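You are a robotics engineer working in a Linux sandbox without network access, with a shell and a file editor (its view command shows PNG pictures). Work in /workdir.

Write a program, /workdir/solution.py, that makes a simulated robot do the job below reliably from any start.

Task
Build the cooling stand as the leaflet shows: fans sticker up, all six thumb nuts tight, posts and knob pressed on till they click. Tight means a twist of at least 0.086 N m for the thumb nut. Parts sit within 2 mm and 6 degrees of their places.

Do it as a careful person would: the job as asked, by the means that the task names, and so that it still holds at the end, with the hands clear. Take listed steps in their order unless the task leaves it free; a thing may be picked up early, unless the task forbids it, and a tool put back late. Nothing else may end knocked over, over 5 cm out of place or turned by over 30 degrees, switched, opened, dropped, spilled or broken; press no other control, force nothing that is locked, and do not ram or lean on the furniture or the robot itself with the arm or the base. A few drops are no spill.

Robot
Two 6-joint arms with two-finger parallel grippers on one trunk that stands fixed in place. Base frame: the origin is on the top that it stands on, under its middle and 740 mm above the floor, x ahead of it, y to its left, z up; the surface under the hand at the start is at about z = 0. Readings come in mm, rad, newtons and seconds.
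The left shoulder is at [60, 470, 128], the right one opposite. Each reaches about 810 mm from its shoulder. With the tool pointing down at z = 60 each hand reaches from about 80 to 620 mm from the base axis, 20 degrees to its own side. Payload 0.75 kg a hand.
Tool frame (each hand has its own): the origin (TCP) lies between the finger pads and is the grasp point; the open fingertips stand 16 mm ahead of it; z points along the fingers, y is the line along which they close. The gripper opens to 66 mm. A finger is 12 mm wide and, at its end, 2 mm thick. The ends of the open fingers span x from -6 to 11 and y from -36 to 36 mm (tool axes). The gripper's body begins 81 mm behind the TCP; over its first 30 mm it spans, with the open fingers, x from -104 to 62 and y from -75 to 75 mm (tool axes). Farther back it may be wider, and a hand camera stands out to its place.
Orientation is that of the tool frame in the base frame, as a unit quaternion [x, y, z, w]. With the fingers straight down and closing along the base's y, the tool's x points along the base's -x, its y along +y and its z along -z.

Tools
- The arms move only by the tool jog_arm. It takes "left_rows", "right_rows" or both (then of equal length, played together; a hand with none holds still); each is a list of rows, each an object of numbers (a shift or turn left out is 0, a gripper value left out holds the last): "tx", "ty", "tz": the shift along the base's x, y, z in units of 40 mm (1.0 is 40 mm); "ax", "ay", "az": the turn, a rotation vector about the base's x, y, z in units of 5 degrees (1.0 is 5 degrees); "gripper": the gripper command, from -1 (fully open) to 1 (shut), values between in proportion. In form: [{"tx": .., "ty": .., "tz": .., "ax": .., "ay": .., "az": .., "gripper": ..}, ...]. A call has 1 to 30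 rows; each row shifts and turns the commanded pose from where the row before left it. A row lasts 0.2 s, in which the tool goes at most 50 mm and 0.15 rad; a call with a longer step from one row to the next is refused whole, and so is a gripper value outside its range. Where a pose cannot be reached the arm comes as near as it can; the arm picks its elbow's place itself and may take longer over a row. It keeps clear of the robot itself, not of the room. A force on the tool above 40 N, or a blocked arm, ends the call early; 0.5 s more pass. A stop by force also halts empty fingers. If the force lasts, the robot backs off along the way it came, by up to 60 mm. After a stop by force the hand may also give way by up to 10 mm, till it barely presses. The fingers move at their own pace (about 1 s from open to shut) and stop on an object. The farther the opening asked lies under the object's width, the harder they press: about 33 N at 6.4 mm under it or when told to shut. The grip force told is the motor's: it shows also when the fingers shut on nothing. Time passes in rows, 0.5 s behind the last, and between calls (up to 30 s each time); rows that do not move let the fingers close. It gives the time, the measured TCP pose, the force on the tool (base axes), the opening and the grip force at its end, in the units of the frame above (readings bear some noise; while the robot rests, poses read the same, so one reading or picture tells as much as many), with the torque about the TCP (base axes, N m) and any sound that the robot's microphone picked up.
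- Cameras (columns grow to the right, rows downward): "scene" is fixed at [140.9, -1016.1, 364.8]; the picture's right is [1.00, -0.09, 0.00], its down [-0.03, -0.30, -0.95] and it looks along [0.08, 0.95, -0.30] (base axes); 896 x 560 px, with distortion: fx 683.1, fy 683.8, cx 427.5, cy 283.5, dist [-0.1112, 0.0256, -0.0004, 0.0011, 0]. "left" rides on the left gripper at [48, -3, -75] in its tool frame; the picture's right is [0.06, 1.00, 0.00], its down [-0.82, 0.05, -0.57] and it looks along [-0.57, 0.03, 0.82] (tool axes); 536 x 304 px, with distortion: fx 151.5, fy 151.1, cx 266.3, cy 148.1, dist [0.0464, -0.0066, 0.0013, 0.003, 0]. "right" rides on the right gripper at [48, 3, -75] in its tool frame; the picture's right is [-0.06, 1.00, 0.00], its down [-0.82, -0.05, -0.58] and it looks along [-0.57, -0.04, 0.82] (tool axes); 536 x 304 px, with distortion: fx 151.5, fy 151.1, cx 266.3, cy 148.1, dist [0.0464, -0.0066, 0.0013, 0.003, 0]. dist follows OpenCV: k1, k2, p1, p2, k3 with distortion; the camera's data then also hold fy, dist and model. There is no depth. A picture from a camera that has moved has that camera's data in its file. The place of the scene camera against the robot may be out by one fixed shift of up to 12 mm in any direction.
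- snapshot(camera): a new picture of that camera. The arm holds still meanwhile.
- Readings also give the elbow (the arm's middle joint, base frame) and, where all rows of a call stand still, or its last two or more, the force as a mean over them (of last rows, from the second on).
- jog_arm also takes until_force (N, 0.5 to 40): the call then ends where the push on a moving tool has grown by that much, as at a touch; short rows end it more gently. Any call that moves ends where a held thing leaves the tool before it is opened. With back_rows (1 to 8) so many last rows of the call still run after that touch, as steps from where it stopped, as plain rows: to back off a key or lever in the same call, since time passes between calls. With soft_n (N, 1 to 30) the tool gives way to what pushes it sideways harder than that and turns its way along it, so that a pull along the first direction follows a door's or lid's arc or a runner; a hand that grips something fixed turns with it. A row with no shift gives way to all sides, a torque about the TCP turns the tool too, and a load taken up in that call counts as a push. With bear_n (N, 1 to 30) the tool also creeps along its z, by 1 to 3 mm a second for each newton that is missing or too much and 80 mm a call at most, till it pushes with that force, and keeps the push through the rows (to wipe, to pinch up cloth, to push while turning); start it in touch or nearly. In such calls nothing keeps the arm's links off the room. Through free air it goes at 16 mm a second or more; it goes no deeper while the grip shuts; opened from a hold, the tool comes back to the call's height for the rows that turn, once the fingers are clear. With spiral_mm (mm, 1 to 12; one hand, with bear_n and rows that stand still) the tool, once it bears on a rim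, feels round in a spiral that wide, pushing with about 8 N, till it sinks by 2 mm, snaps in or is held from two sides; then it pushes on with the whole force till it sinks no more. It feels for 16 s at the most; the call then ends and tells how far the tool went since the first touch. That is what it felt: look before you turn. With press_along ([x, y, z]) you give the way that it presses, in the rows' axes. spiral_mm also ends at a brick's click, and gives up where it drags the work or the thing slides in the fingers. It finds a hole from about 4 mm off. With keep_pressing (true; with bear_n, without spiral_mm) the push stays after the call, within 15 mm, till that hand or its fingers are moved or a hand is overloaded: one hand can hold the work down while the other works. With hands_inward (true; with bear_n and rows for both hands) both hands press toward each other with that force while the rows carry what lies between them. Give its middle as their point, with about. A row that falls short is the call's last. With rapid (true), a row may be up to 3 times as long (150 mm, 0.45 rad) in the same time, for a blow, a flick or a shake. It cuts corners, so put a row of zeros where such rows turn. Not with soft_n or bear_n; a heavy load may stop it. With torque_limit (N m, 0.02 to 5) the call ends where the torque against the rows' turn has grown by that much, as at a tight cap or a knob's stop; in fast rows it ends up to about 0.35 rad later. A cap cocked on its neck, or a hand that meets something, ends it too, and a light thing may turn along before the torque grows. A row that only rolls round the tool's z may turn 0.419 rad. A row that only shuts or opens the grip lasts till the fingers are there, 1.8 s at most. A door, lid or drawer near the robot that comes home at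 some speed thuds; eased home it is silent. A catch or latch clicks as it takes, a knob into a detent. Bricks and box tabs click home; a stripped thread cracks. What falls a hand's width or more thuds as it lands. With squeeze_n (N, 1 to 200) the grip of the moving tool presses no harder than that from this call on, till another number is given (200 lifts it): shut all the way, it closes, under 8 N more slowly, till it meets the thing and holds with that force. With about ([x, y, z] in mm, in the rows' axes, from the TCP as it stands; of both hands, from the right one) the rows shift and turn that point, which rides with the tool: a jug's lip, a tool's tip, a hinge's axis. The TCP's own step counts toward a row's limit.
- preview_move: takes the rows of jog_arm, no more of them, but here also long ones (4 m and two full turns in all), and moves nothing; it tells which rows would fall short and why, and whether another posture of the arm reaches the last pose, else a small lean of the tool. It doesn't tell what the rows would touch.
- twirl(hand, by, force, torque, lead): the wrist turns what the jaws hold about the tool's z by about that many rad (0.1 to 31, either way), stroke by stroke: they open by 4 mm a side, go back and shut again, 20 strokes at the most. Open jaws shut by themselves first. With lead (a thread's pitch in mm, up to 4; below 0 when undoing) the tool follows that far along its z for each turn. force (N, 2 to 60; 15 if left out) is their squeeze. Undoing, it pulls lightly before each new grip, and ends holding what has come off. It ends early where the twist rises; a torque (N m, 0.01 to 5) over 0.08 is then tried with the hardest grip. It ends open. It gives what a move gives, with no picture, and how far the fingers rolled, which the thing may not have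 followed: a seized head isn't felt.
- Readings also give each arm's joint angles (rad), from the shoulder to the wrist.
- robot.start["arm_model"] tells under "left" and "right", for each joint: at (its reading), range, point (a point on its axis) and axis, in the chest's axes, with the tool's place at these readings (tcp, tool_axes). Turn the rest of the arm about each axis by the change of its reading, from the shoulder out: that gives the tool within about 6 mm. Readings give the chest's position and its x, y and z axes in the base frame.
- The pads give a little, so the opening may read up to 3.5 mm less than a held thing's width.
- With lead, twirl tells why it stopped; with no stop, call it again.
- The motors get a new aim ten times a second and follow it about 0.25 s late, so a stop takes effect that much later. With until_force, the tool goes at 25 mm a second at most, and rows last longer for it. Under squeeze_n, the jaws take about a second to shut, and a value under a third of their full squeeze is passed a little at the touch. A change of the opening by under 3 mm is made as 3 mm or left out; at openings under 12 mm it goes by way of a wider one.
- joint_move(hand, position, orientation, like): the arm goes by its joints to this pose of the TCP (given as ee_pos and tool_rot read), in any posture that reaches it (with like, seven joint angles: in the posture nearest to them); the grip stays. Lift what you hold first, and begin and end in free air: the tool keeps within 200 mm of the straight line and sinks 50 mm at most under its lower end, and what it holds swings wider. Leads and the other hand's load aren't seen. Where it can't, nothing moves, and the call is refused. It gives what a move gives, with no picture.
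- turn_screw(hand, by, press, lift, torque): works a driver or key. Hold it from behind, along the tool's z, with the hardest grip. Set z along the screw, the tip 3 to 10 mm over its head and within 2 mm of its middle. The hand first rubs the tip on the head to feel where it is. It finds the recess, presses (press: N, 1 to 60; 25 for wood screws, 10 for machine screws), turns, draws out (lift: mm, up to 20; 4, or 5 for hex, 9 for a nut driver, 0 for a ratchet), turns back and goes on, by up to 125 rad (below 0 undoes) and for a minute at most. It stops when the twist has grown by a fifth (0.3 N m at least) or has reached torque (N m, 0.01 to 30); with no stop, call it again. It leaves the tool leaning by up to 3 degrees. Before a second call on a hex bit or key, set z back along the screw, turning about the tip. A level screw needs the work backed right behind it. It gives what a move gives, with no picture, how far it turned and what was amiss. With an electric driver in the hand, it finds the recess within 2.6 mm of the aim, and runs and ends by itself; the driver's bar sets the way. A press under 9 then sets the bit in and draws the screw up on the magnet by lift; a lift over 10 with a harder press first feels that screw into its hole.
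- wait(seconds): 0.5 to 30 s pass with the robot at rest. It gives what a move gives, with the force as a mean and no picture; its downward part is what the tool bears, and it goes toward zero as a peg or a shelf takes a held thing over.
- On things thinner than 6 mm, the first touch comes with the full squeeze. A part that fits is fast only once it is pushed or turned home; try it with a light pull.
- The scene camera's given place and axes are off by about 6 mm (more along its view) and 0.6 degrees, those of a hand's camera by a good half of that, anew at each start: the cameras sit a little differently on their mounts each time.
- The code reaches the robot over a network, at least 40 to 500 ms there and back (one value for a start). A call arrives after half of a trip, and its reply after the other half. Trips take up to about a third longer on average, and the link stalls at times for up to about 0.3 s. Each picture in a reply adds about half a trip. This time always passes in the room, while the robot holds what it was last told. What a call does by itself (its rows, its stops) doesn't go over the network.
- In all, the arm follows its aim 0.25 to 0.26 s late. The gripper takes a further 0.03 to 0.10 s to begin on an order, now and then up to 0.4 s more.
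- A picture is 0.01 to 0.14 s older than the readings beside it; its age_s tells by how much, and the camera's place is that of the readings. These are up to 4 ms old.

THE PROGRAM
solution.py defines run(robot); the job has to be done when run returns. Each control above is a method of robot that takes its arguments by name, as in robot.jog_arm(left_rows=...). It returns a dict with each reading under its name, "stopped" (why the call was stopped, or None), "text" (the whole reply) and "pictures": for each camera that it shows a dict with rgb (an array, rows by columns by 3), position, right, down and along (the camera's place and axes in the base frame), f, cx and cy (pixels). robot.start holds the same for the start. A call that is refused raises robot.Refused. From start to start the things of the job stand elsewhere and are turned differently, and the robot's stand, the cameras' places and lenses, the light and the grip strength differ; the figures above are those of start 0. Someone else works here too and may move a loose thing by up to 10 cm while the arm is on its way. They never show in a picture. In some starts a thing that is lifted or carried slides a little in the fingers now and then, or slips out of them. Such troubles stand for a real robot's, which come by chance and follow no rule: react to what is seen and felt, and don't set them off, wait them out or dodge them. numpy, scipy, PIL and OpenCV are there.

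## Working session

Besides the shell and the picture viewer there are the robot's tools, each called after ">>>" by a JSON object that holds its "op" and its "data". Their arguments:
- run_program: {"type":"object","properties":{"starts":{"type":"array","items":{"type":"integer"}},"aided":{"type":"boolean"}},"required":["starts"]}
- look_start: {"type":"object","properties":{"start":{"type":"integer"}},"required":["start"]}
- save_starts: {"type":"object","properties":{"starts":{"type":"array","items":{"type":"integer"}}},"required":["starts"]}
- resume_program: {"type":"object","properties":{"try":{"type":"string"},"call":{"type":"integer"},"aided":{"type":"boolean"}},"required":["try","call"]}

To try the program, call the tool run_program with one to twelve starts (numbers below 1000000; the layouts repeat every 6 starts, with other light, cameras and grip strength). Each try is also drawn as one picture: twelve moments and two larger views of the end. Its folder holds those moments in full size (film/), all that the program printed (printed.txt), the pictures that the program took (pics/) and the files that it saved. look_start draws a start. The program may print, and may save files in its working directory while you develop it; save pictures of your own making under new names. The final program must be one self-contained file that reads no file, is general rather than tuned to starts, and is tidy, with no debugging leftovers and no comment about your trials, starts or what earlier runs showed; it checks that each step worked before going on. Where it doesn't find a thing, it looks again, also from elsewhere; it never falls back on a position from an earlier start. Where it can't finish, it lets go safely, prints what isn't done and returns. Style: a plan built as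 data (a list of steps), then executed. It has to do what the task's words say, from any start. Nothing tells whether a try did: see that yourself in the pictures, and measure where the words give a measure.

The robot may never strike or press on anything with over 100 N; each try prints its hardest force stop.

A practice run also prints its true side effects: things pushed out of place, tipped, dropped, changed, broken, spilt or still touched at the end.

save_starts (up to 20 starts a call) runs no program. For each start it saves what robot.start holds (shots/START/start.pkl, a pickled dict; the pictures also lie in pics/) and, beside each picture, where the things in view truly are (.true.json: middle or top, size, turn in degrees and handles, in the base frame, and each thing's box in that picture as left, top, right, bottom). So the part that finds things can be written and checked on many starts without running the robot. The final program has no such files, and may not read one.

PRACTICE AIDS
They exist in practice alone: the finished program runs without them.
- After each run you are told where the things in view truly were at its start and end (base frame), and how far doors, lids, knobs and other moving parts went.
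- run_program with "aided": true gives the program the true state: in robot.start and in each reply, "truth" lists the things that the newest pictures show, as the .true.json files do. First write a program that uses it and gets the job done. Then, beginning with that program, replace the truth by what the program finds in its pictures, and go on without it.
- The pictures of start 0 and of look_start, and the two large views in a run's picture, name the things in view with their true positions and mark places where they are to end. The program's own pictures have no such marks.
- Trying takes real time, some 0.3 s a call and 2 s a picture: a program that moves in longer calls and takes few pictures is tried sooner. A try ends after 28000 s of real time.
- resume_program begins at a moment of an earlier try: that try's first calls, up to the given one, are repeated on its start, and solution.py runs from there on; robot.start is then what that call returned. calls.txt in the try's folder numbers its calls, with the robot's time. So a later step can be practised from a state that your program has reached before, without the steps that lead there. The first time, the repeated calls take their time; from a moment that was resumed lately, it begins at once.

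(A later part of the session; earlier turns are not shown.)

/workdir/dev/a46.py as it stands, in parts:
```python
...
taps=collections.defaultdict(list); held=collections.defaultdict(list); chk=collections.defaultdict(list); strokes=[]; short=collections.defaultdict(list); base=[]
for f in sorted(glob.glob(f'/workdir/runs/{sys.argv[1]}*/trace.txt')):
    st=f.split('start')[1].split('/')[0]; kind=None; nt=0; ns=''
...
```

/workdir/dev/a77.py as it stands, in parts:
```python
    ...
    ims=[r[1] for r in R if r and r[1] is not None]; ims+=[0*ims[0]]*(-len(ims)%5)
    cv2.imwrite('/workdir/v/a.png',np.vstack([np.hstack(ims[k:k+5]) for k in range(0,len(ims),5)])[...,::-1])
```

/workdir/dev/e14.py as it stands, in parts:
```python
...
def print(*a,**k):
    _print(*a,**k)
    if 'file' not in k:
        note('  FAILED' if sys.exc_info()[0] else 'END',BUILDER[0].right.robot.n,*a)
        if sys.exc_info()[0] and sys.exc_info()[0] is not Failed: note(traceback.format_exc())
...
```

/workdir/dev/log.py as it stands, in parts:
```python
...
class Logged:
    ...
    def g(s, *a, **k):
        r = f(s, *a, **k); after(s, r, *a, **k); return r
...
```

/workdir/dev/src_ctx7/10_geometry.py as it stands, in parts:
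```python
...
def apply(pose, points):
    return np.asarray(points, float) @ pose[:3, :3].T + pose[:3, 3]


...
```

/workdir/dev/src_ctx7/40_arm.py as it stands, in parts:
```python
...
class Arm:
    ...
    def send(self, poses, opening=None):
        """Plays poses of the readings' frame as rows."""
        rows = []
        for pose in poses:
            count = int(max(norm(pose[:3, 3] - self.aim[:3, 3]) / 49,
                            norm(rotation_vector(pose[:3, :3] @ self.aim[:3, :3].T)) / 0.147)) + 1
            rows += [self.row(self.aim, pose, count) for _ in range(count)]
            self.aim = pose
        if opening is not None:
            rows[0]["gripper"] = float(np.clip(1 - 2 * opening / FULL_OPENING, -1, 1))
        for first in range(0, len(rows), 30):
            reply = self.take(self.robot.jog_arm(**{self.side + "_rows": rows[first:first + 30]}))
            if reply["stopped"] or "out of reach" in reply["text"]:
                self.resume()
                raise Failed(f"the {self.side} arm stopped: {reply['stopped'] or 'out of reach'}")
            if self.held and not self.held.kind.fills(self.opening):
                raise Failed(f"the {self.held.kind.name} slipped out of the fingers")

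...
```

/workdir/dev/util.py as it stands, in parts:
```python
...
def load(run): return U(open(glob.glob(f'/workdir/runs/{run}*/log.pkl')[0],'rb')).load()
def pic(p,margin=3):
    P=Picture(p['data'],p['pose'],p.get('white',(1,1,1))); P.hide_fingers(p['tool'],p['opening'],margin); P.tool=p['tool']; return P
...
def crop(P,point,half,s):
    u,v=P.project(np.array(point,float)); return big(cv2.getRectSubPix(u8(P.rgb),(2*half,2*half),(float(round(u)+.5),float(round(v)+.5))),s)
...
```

>>> {"op": "run_program", "data": {"starts": [6,7,8,9], "aided": true}}

```text
start 6: the program ran to its end; ended at 3284 s after 1611 calls; force stops 0; side effects: none; picture: runs/034_start6/film.png
truly, at the start (base frame, mm): cooling stand base middle [274.0, -206.0, 31.0], turned -85.0 degrees; dust filter middle [198.0, 60.0, 4.0], turned -81.0 degrees; white fan middle [104.0, -21.0, 8.0], turned -71.0 degrees; finger guard middle [268.0, -420.0, 11.0], turned -84.0 degrees; dust filter middle [309.0, 107.0, 4.0], turned -69.0 degrees; white fan middle [280.0, 4.0, 8.0], turned -89.0 degrees; finger guard middle [349.0, -411.0, 11.0], turned -84.0 degrees; dust filter middle [406.0, 96.0, 4.0], turned -80.0 degrees; white fan middle [421.0, -31.0, 8.0], turned -92.0 degrees; finger guard middle [431.0, -402.0, 11.0], turned -84.0 degrees; thumb nut middle [419.0, -179.0, 6.0], turned 127.0 degrees; thumb nut middle [399.0, -93.0, 6.0], turned 96.0 degrees; thumb nut middle [384.0, -168.0, 6.0], turned 99.0 degrees; thumb nut middle [405.0, -246.0, 6.0], turned 80.0 degrees; thumb nut middle [447.0, -247.0, 6.0], turned 80.0 degrees; thumb nut middle [422.0, -313.0, 6.0], turned 66.0 degrees
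truly, at the end (base frame, mm): cooling stand base middle [270.0, -208.0, 31.0], turned -83.0 degrees; dust filter middle [275.0, -131.0, 32.0], turned 7.0 degrees; white fan middle [104.0, -21.0, 8.0], turned -71.0 degrees; finger guard middle [303.0, -271.0, 30.0], turned 52.0 degrees; dust filter middle [285.0, -206.0, 32.0], turned 97.0 degrees; white fan middle [275.0, -131.0, 43.0], turned -173.0 degrees; finger guard middle [136.0, -135.0, 2.0], turned -12.0 degrees; dust filter middle [406.0, 96.0, 4.0], turned -80.0 degrees; white fan middle [285.0, -205.0, 43.0], turned 97.0 degrees; finger guard middle [285.0, -205.0, 52.0], turned -82.0 degrees; thumb nut middle [262.0, -189.0, 64.0], turned 140.0 degrees; thumb nut middle [252.0, -114.0, 57.0], turned -125.0 degrees; thumb nut middle [228.0, -243.0, 35.0], turned 123.0 degrees; thumb nut middle [147.0, -210.0, 7.0], turned 162.0 degrees; thumb nut middle [447.0, -247.0, 6.0], turned 80.0 degrees; thumb nut middle [297.0, -149.0, 64.0], turned 76.0 degrees
gave up at finger guard 1
done; retries 18

start 7: the program ran to its end; ended at 3452 s after 1600 calls; force stops 2, the hardest at 48 N; side effects: none; picture: runs/034_start7/film.png
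truly, at the start (base frame, mm): cooling stand base middle [258.0, -204.0, 31.0], turned -87.0 degrees; dust filter middle [95.0, -29.0, 4.0], turned -55.0 degrees; white fan middle [179.0, -5.0, 8.0], turned -99.0 degrees; finger guard middle [269.0, -416.0, 11.0], turned -96.0 degrees; dust filter middle [212.0, 108.0, 4.0], turned -75.0 degrees; white fan middle [256.0, -3.0, 8.0], turned -76.0 degrees; finger guard middle [351.0, -425.0, 11.0], turned -96.0 degrees; dust filter middle [308.0, 114.0, 4.0], turned -89.0 degrees; white fan middle [414.0, -20.0, 8.0], turned -74.0 degrees; finger guard middle [432.0, -434.0, 11.0], turned -96.0 degrees; thumb nut middle [312.0, 1.0, 6.0], turned 90.0 degrees; thumb nut middle [434.0, -184.0, 6.0], turned 111.0 degrees; thumb nut middle [367.0, -115.0, 6.0], turned 115.0 degrees; thumb nut middle [431.0, -243.0, 6.0], turned 63.0 degrees; thumb nut middle [377.0, -239.0, 6.0], turned 102.0 degrees; thumb nut middle [393.0, -282.0, 6.0], turned 78.0 degrees
truly, at the end (base frame, mm): cooling stand base middle [257.0, -204.0, 31.0], turned -86.0 degrees; dust filter middle [272.0, -204.0, 32.0], turned 94.0 degrees; white fan middle [267.0, -129.0, 43.0], turned -86.0 degrees; finger guard middle [272.0, -203.0, 52.0], turned -178.0 degrees; dust filter middle [267.0, -128.0, 32.0], turned 4.0 degrees; white fan middle [272.0, -203.0, 43.0], turned -87.0 degrees; finger guard middle [267.0, -129.0, 52.0], turned 4.0 degrees; dust filter middle [308.0, 114.0, 4.0], turned -89.0 degrees; white fan middle [403.0, -353.0, 25.0], turned -70.0 degrees; finger guard middle [433.0, -434.0, 11.0], turned -96.0 degrees; thumb nut middle [232.0, -180.0, 35.0], turned -175.0 degrees; thumb nut middle [434.0, -184.0, 6.0],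 turned 111.0 degrees; thumb nut middle [246.0, -110.0, 60.0], turned -120.0 degrees; thumb nut middle [431.0, -243.0, 6.0], turned 63.0 degrees; thumb nut middle [377.0, -239.0, 6.0], turned 102.0 degrees; thumb nut middle [251.0, -185.0, 64.0], turned 102.0 degrees
gave up at thumb nut 2
done; retries 19

start 8: the program ran to its end; ended at 4026 s after 1749 calls; force stops 2, the hardest at 51 N; side effects: none; picture: runs/034_start8/film.png
truly, at the start (base frame, mm): cooling stand base middle [224.0, -214.0, 31.0], turned -114.0 degrees; dust filter middle [226.0, 117.0, 4.0], turned -113.0 degrees; white fan middle [169.0, -1.0, 8.0], turned -70.0 degrees; finger guard middle [251.0, -436.0, 11.0], turned -89.0 degrees; dust filter middle [306.0, 90.0, 4.0], turned -90.0 degrees; white fan middle [280.0, -3.0, 8.0], turned -110.0 degrees; finger guard middle [333.0, -435.0, 11.0], turned -89.0 degrees; dust filter middle [398.0, 94.0, 4.0], turned -67.0 degrees; white fan middle [402.0, 0.0, 8.0], turned -80.0 degrees; finger guard middle [415.0, -434.0, 11.0], turned -89.0 degrees; thumb nut middle [435.0, -149.0, 6.0], turned 110.0 degrees; thumb nut middle [452.0, -238.0, 6.0], turned 88.0 degrees; thumb nut middle [390.0, -130.0, 6.0], turned 100.0 degrees; thumb nut middle [406.0, -192.0, 6.0], turned 102.0 degrees; thumb nut middle [403.0, -256.0, 6.0], turned 105.0 degrees; thumb nut middle [409.0, -315.0, 6.0], turned 128.0 degrees
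truly, at the end (base frame, mm): cooling stand base middle [218.0, -225.0, 31.0], turned -113.0 degrees; dust filter middle [261.0, -162.0, 32.0], turned -113.0 degrees; white fan middle [232.0, -231.0, 43.0], turned -23.0 degrees; finger guard middle [327.0, -309.0, 2.0], turned -150.0 degrees; dust filter middle [232.0, -230.0, 32.0], turned 67.0 degrees; white fan middle [260.0, -162.0, 43.0], turned -113.0 degrees; finger guard middle [261.0, -163.0, 52.0], turned -23.0 degrees; dust filter middle [398.0, 94.0, 4.0], turned -67.0 degrees; white fan middle [402.0, 0.0, 8.0], turned -80.0 degrees; finger guard middle [232.0, -230.0, 52.0], turned -23.0 degrees; thumb nut middle [435.0, -149.0, 6.0], turned 110.0 degrees; thumb nut middle [452.0, -238.0, 6.0], turned 88.0 degrees; thumb nut middle [251.0, -136.0, 60.0], turned 165.0 degrees; thumb nut middle [267.0, -130.0, 34.0], turned -129.0 degrees; thumb nut middle [272.0, -188.0, 64.0], turned 107.0 degrees; thumb nut middle [221.0, -204.0, 64.0], turned -84.0 degrees
gave up at knob 1
done; retries 20

start 9: the program ran to its end; ended at 2739 s after 1698 calls; force stops 0; side effects: none; picture: runs/034_start9/film.png
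truly, at the start (base frame, mm): cooling stand base middle [241.0, -199.0, 31.0], turned -90.0 degrees; dust filter middle [115.0, -49.0, 4.0], turned -105.0 degrees; white fan middle [110.0, -134.0, 8.0], turned -82.0 degrees; finger guard middle [179.0, -389.0, 11.0], turned -95.0 degrees; dust filter middle [203.0, 118.0, 4.0], turned -91.0 degrees; white fan middle [275.0, 5.0, 8.0], turned -96.0 degrees; finger guard middle [260.0, -395.0, 11.0], turned -95.0 degrees; dust filter middle [472.0, 73.0, 4.0], turned -76.0 degrees; white fan middle [387.0, -6.0, 8.0], turned -94.0 degrees; finger guard middle [342.0, -402.0, 11.0], turned -95.0 degrees; thumb nut middle [403.0, -90.0, 6.0], turned 92.0 degrees; thumb nut middle [345.0, -140.0, 6.0], turned 78.0 degrees; thumb nut middle [351.0, -187.0, 6.0], turned 97.0 degrees; thumb nut middle [347.0, -268.0, 6.0], turned 122.0 degrees; thumb nut middle [415.0, -300.0, 6.0], turned 104.0 degrees; thumb nut middle [395.0, -208.0, 6.0], turned 99.0 degrees
truly, at the end (base frame, mm): cooling stand base middle [241.0, -199.0, 31.0], turned -90.0 degrees; dust filter middle [255.0, -124.0, 32.0], turned -180.0 degrees; white fan middle [256.0, -125.0, 43.0], turned -90.0 degrees; finger guard middle [256.0, -200.0, 52.0], turned -90.0 degrees; dust filter middle [255.0, -200.0, 32.0], turned -180.0 degrees; white fan middle [255.0, -199.0, 43.0], turned -90.0 degrees; finger guard middle [255.0, -125.0, 52.0], turned 0.0 degrees; dust filter middle [472.0, 73.0, 4.0], turned -76.0 degrees; white fan middle [387.0, -6.0, 8.0], turned -94.0 degrees; finger guard middle [256.0, 4.0, 2.0], turned 66.0 degrees; thumb nut middle [236.0, -104.0, 60.0], turned -129.0 degrees; thumb nut middle [345.0, -139.0, 6.0], turned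 81.0 degrees; thumb nut middle [236.0, -179.0, 64.0], turned 145.0 degrees; thumb nut middle [344.0, -257.0, 7.0], turned -166.0 degrees; thumb nut middle [415.0, -300.0, 6.0], turned 104.0 degrees; thumb nut middle [276.0, -144.0, 64.0], turned -131.0 degrees
gave up at knob 1
done; retries 18
```

```bash
cd /workdir/dev; cat > trd.py <<'E'
"""trd.py RUN [steps...]: compact story of each step"""
import sys,glob,re
for f in sorted(glob.glob(f'/workdir/runs/{sys.argv[1]}*/trace.txt')):
    print('\n==',f.split('/')[-2]); last=None; out={}
    for l in open(f):
        w=l.split(); nums=re.findall(r'-?\d+\.?\d*(?:e[-+]\d+)?',l.replace('float64',''))
        if not l.startswith(' ') and ' t ' in l: last=' '.join(w[:-3]); out.setdefault(last,[]); continue
        if last is None or not w: continue
        o=out[last]
        if w[0]=='DROPPED': o.append(f'DROP{w[1]}')
        elif w[0]=='FAILED' and 'slipped out' not in l: o.append('F['+' '.join(w[1:])[:60]+']')
        elif w[0]=='FAILED' and not (o and o[-1].startswith('DROP')): o.append(f'SLIP{w[1]}')
        elif w[0]=='sought': o.append(f's{w[1]}')
        elif w[0]=='entered': o.append(f'found{float(nums[0]):.2f}')
        elif w[0]=='grasp':
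            m=re.search(r'tilt (\d+) spin (\S+) pitch (\S+) lean (\d+) x (\S+)',l); t=f"g(t{m[1]} p{m[3]} l{m[4]}"+(f" x{m[5]}" if abs(int(m[5]))>5 else '')+')' if m else 'g'
            if any(x.startswith('DROP') for x in o) and not o[-1].startswith('g('): o.append(t)
        elif w[0]=='laid': o.append('laid'+w[2][0])
    for k,v in out.items():
        if v and (len(sys.argv)<3 or any(a in k for a in sys.argv[2:])):
            t=re.sub(r'(s\d+ )(s\d+ ){3,}',lambda m:m[1]+f'..x{m[0].count("s")} ',' '.join(v)+' '); print(k.split()[-2][:4],k[-1],t[:520])
E
python3 trd.py 034
```

```text
== 034_start6
filt 1 F[82 the dust filter is not where it was] laidl DROP153 s166 found0.96 g(t2 p0 l2 x20) laidr g(t0 p0 l0) 
filt 2 laidl DROP261 s274 found0.75 g(t55 p55 l0) laidr s314 found0.97 g(t3 p-8 l6 x20) laidr g(t0 p0 l0) 
fan 1 DROP392 s405 found0.92 g(t15 p-15 l8) 
fan 2 DROP449 s462 found0.74 g(t90 p70 l20) laidr s531 found0.94 g(t2 p0 l2) 
guar 1 DROP589 s602 found0.82 g(t2 p0 l2) F[613 something is in the right hand's way] s627 found0.85 g(t1 p0 l1 x14) F[639 something is in the right hand's way] s653 found0.86 g(t2 p8 l10) F[663 something is in the right hand's way] s677 found0.85 g(t2 p0 l2) F[689 something is in the right hand's way] s703 found0.84 g(t2 p0 l2) F[713 something is in the right hand's way] F[still lost ['finger guard']] 
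guar 2 DROP733 s746 found0.88 g(t29 p-30 l3) laidr g(t0 p8 l8) 
nut 1 DROP818 s831 found0.79 g(t0 p0 l0) 
nut 2 DROP1028 s1043 g(t0 p0 l0) F[still lost ['thumb nut']] 
nut 3 DROP1104 s1117 found0.63 g(t179 p130 l51) laidr s1158 g(t0 p0 l0) F[still lost ['thumb nut']] 
post 1 DROP1231 s1244 g(t1 p0 l1) F[still lost ['post']] 
post 2 DROP1293 s1308 found0.77 g(t93 p50 l43 x6) laidr s1348 g(t0 p-8 l8) F[still lost ['post']] 
knob 1 DROP1444 s1459 found0.80 g(t94 p-45 l49) laidr s1521 found0.77 g(t0 p0 l0) 

== 034_start7
filt 1 laidl DROP138 s151 found1.00 g(t0 p0 l0) 
filt 2 DROP203 s218 found0.98 g(t36 p-35 l1) laidr s243 found1.00 g(t1 p0 l1) 
fan 1 DROP298 s311 found1.00 g(t166 p140 l26 x13) laidr s351 g(t0 p0 l0) F[still lost ['fan']] 
fan 2 DROP432 s445 found0.96 g(t11 p-8 l3 x-11) 
guar 1 DROP511 s526 found0.97 g(t22 p-22 l12) laidr g(t0 p0 l0) 
guar 2 DROP594 s609 found0.99 g(t1 p0 l1 x14) F[629 the right arm stopped: stopped in row 4 (right hand): th] 
nut 1 DROP666 s681 found0.59 g(t110 p80 l30) laidr s720 found0.69 g(t89 p-60 l29) laidr s764 found1.00 g(t0 p0 l0) 
nut 2 DROP904 s919 found0.65 g(t92 p-95 l45) F[941 something is in the right hand's way] s955 found0.70 g(t86 p-90 l45) F[977 something is in the right hand's way] s991 found0.64 g(t92 p-100 l45) F[1014 something is in the right hand's way] s1028 found0.65 g(t97 p-100 l15) F[1051 the right arm stopped: stopped in row 5 (right hand): t] s1067 found0.63 g(t93 p-95 l45) F[1089 something is in the right hand's way] F[still lost ['thumb nut']] 
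nut 3 DROP1107 s1120 found0.87 g(t177 p135 l48) laidr s1161 found0.79 g(t92 p-65 l27) laidr s1208 found0.93 g(t0 p0 l0) 
post 1 DROP1274 s1287 found0.75 g(t93 p-60 l33) laidr s1329 g(t0 p0 l0) F[still lost ['post']] 
post 2 DROP1407 s1422 found0.69 g(t90 p-60 l30) laidr s1463 g(t0 p0 l0) F[still lost ['post']] 
knob 1 DROP1524 s1539 found0.93 g(t89 p-60 l29) F[1567 something is in the right hand's way] 

== 034_start8
filt 1 laidl DROP141 s154 found1.00 g(t1 p0 l1) 
filt 2 laidl DROP226 s239 found0.99 g(t42 p-40 l2) laidr s266 found1.00 g(t1 p0 l1) 
fan 1 DROP316 s331 found1.00 g(t0 p0 l0) 
fan 2 DROP379 s392 found1.00 g(t1 p38 l38 x15) laidr g(t0 p0 l0) F[486 the fan does not go over its pin] 
guar 1 DROP525 s540 found0.99 g(t1 p0 l1 x-10) laidr g(t0 p0 l0) 
guar 2 DROP603 s616 found1.00 g(t0 p0 l0 x-10) 
nut 1 DROP659 s672 found0.89 g(t0 p0 l0) F[696 something is in the right hand's way] s710 found0.88 g(t0 p0 l0) 
nut 2 DROP845 s858 found0.59 g(t175 p-140 l35) F[878 something is in the right hand's way] s892 found0.57 g(t0 p0 l0) 
nut 3 DROP950 s963 found0.61 g(t93 p80 l13) laidr s1007 found0.68 g(t93 p-70 l23) laidr s1049 found0.77 g(t0 p0 l0) 
post 1 DROP1106 s1119 found0.72 g(t93 p-45 l48) laidr s1159 g(t1 p0 l1) F[still lost ['post']] 
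post 2 DROP1213 s1226 found0.97 g(t0 p0 l0) 
knob 1 DROP1293 s1306 found0.62 g(t172 p140 l32) F[1326 the right arm stopped: stopped in row 3 (right hand): t] s1342 found0.65 g(t166 p115 l51) laidr s1381 found0.79 g(t92 p-45 l47) laidr s1422 found0.85 g(t176 p-125 l51) laidr s1461 found0.73 g(t84 p-55 l29) F[1479 the right arm stopped: stopped in row 3 (right hand): t] s1495 found0.79 g(t85 p-55 l30) F[1515 something is in the right hand's way] s1529 found0.79 g(t97 p55 l42) laidr s1566 found0.89 g(t0 p0 l0) F[1660 the knob does not go over its pin] F[1738 the knob d

== 034_start9
filt 1 DROP93 s106 found1.00 g(t0 p0 l0 x14) laidr g(t0 p0 l0) 
filt 2 laidl DROP239 s252 found1.00 g(t0 p0 l0 x-18) laidr g(t0 p0 l0) 
fan 1 DROP337 s350 found1.00 g(t1 p8 l8 x21) laidr g(t0 p0 l0) 
fan 2 DROP425 s438 found1.00 g(t1 p0 l1 x-10) laidr g(t0 p0 l0) 
guar 1 DROP512 s525 found1.00 g(t3 p0 l3 x20) laidr g(t0 p8 l8) 
guar 2 DROP594 s607 found0.82 g(t33 p-30 l16 x19) laidr g(t0 p0 l0) 
nut 1 DROP680 s695 found0.78 g(t89 p-55 l34) F[723 something is in the right hand's way] 
nut 2 DROP876 s889 found0.98 g(t0 p0 l0) 
nut 3 DROP944 s957 found0.91 g(t177 p125 l52) laidr s997 found0.62 g(t89 p-60 l29) laidr s1038 found0.93 g(t0 p0 l0) 
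post 1 DROP1103 s1116 found0.83 g(t37 p35 l2) laidr s1158 g(t1 p0 l1) F[still lost ['post']] 
post 2 DROP1219 s1234 g(t1 p0 l1) F[still lost ['post']] 
knob 1 DROP1312 s1325 found0.79 F[1417 no way to take the knob] g(t0 p-8 l8) F[1462 the knob is not where it was] s1512 found0.79 F[1604 no way to take the knob] g(t0 p-8 l8) F[1649 the knob is not where it was] g(t0 p-8 l8) F[1694 the knob is not where it was] 
```

```bash
cd /workdir/dev; grep -A14 "laid 13[34]. \|laid 114. " ../runs/034_start6/trace.txt ../runs/034_start8/trace.txt -h | grep -v settle | sed 's/array//g; s/  */ /g' | cut -c1-150 | head -30; cat > a81.py <<'E'
from util import *
rows=[]
for a in sys.argv[1:]:
    run,n0,n1,half=a.split(':'); D=load(run); ps=[p for p in D['pics'] if int(n0)<=p['n']<=int(n1)]; ims=[]
    for p in ps[:7]:
        P=pic(p); d=200 if len(ims)<3 else 160; at=apply(p['tool'],(48-.26*d,0,-75+.966*d)); im=cv2.resize(crop(P,at,int(half),2),(170,170),interpolation=cv2.INTER_AREA); cv2.putText(im,str(p['n']),(1,10),0,.36,(255,255,0),1); ims.append(im)
    rows.append(np.hstack(ims+[0*ims[0]]*(7-len(ims))))
cv2.imwrite('/workdir/v/a.png',np.vstack(rows)[...,::-1])
E
python3 a81.py 034_start6:1340:1362:50 034_start8:1151:1175:50 034_start7:1321:1345:50 034_start9:1150:1175:50 034_start7:343:370:50
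```

```text
 laid 1149 right [ 139.65 -210.26 42.61] lean 42
 sought 1158 [ 146.83 -199.29] [([ 140.83, -205.29, 6. ]), ([ 224.83, -235.29, 30. ])]
 tipped 0.42 78 [ 140.08 -209.09 10.19 54.77 -39.91 -0.04]
 tipped 0.44 78 [ 144.55 -200.17 5.71 -86.71 37.43 10.94]
 tipped 0.43 75 [ 143.62 -199.64 5.67 -94.77 4.94 -4.94]
 tipped 0.44 87 [ 141.74 -203.61 9.79 -8.86 -17.4 4.67]
 tipped 0.37 73 [ 146.46 -200.94 5.17 -124.66 3.16 -47.55]
 tipped 0.38 70 [ 141.22 -211.04 5.48 80.29 11.5 -37.59]
 tipped 0.39 73 [ 141.15 -211.16 5.96 81.11 -7.72 -7.79]
 tipped 0.44 84 [ 143.33 -206.37 -1.22 166.45 5.47 18.27]
 tipped 0.43 87 [ 145.32 -205.62 8.83 30.65 56.63 -6.72]
 tipped 0.42 78 [ 140. -209.05 10.32 56.01 -36.03 2.18]
 tipped 0.45 84 [ 143.73 -199.47 5.11 -87.59 44.6 5.2 ]
 tipped 0.44 86 [ 141.73 -203.54 9.71 -9.3 -18.06 4.87]
 tipped 0.44 87 [ 137.93 -201.42 2.86 -138.98 9.87 64.4 ]
--
 laid 1339 right [ 146.96 -271.29 78.34] lean 42
 sought 1348 [ 146.3 -261.86] []
 grasp right post [ 181.73 -514.33 48.12] tilt 0 spin 0 pitch -8 lean 8 x 0
 again 0.7 [ 181.98 -514.91 48.29 -0.05 -0.06 -19.95]
 grasp right post [ 181.98 -514.91 48.29] tilt 0 spin 0 pitch -8 lean 8 x 0
 again 0.7 [ 181.6 -515.03 48.16 -0.26 -0.42 -20.16]
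 grip 1398 0 -> 20.4 31.1 tool [ 183.98 -515.4 44.71]
 took 1398 [-0. 0.26 0. 0.17 0. 0.3 ]
 held 1401 1.0 45 [-1.47 0.12 -0. 0.02 -2.42 -0. ] [ 4.26 -0.09 -2.89]
 base 0.79 60 [ 264.84 -199.85 27.95 -0.02 -0.01 -81.51]
 tap 1406 [0. 0.] [0.56 0.02 0.12]
```

View /workdir/v/a.png

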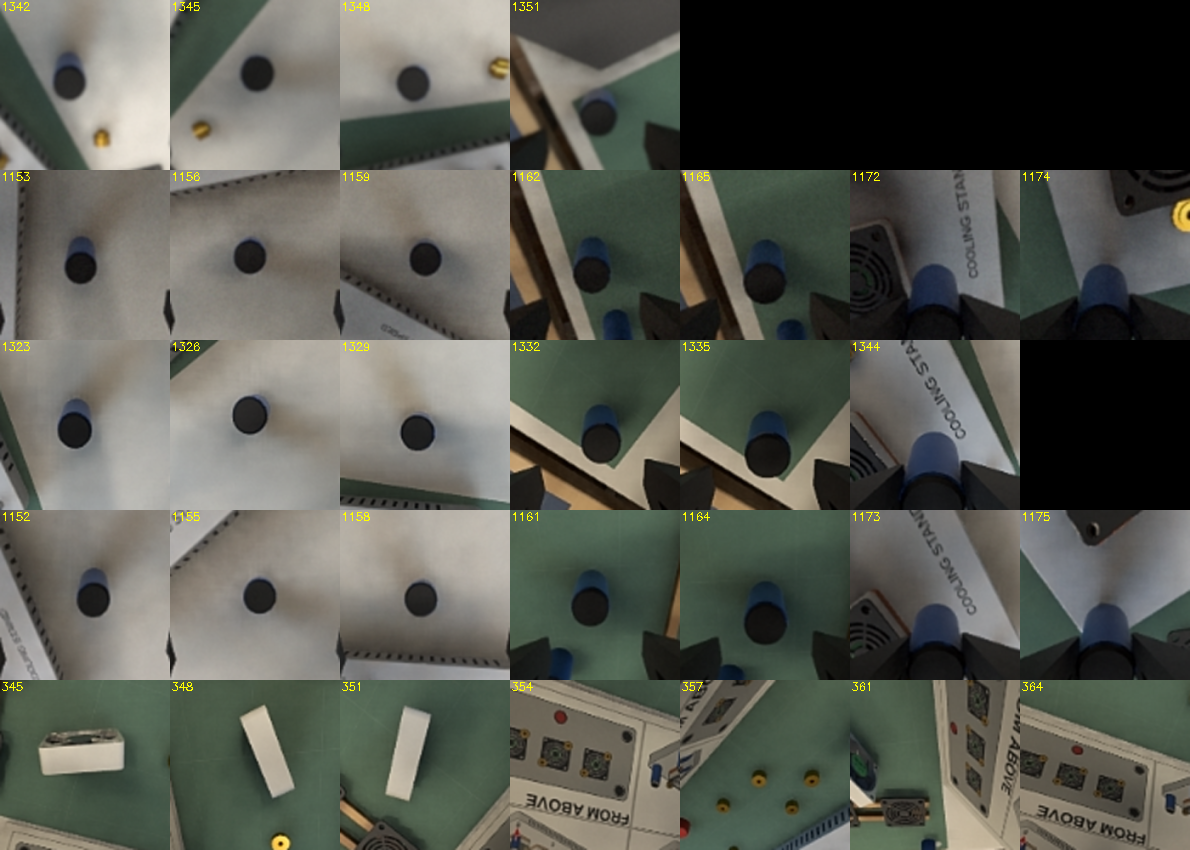

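```bash
cd /workdir/dev; ls; wc -l src/*.py
```

```text
a1.py
a10.pkl
a10.py
a11.py
a12.py
a13.py
a14.py
a15.py
a16.py
a17.py
a18.py
a19.py
a2.pkl
a2.py
a20.py
a21.py
a22.py
a23.py
a24.py
a25.py
a26.py
a27.py
a28.py
a29.py
a3.py
a30.py
a31.py
a32.py
a33.py
a34.py
a35.py
a36.py
a37.py
a38.py
a39.py
a4.py
a40.py
a41.py
a42.py
a43.py
a44.py
a45.py
a46.py
a47.py
a48.py
a49.py
a5.py
a50.py
a51.py
a52.py
a53.py
a54.py
a55.py
a56.py
a57.py
a58.py
a59.py
a6.py
a60.py
a61.py
a62.py
a63.py
a64.py
a65.py
a66.py
a67.py
a68.py
a69.py
a7.py
a70.py
a71.py
a72.py
a73.py
a74.py
a75.py
a76.py
a77.py
a78.py
a79.py
a8.py
a80.py
a81.py
a9.py
c_drop.py
c_round.py
c_short.py
c_whole.py
cal0.pkl
cal1.pkl
cal4.pkl
ctx.sh
e1.py
e10.py
e11.py
e12.py
e13.py
e14.py
e15.py
e16.py
e17.py
e2.py
e3.py
e4.py
e5.py
e6.py
e7.py
e8.py
e9.py
ed.py
kin0.py
lib0.py
lk
log.py
mk.sh
mkf.py
p1.py
p2.py
p3.py
p4.py
rig0.py
short.txt
src
src_ctx3
src_ctx4
src_ctx5
src_ctx6
src_ctx7
tip.py
tip2.py
tr.sh
trd.py
trf.sh
util.py
vc.py
vw.py
   84 src/10_geometry.py
  221 src/20_picture.py
   54 src/30_base.py
  401 src/35_parts.py
  374 src/40_arm.py
  114 src/50_bench.py
  559 src/60_builder.py
   29 src/70_run.py
 1836 total
```

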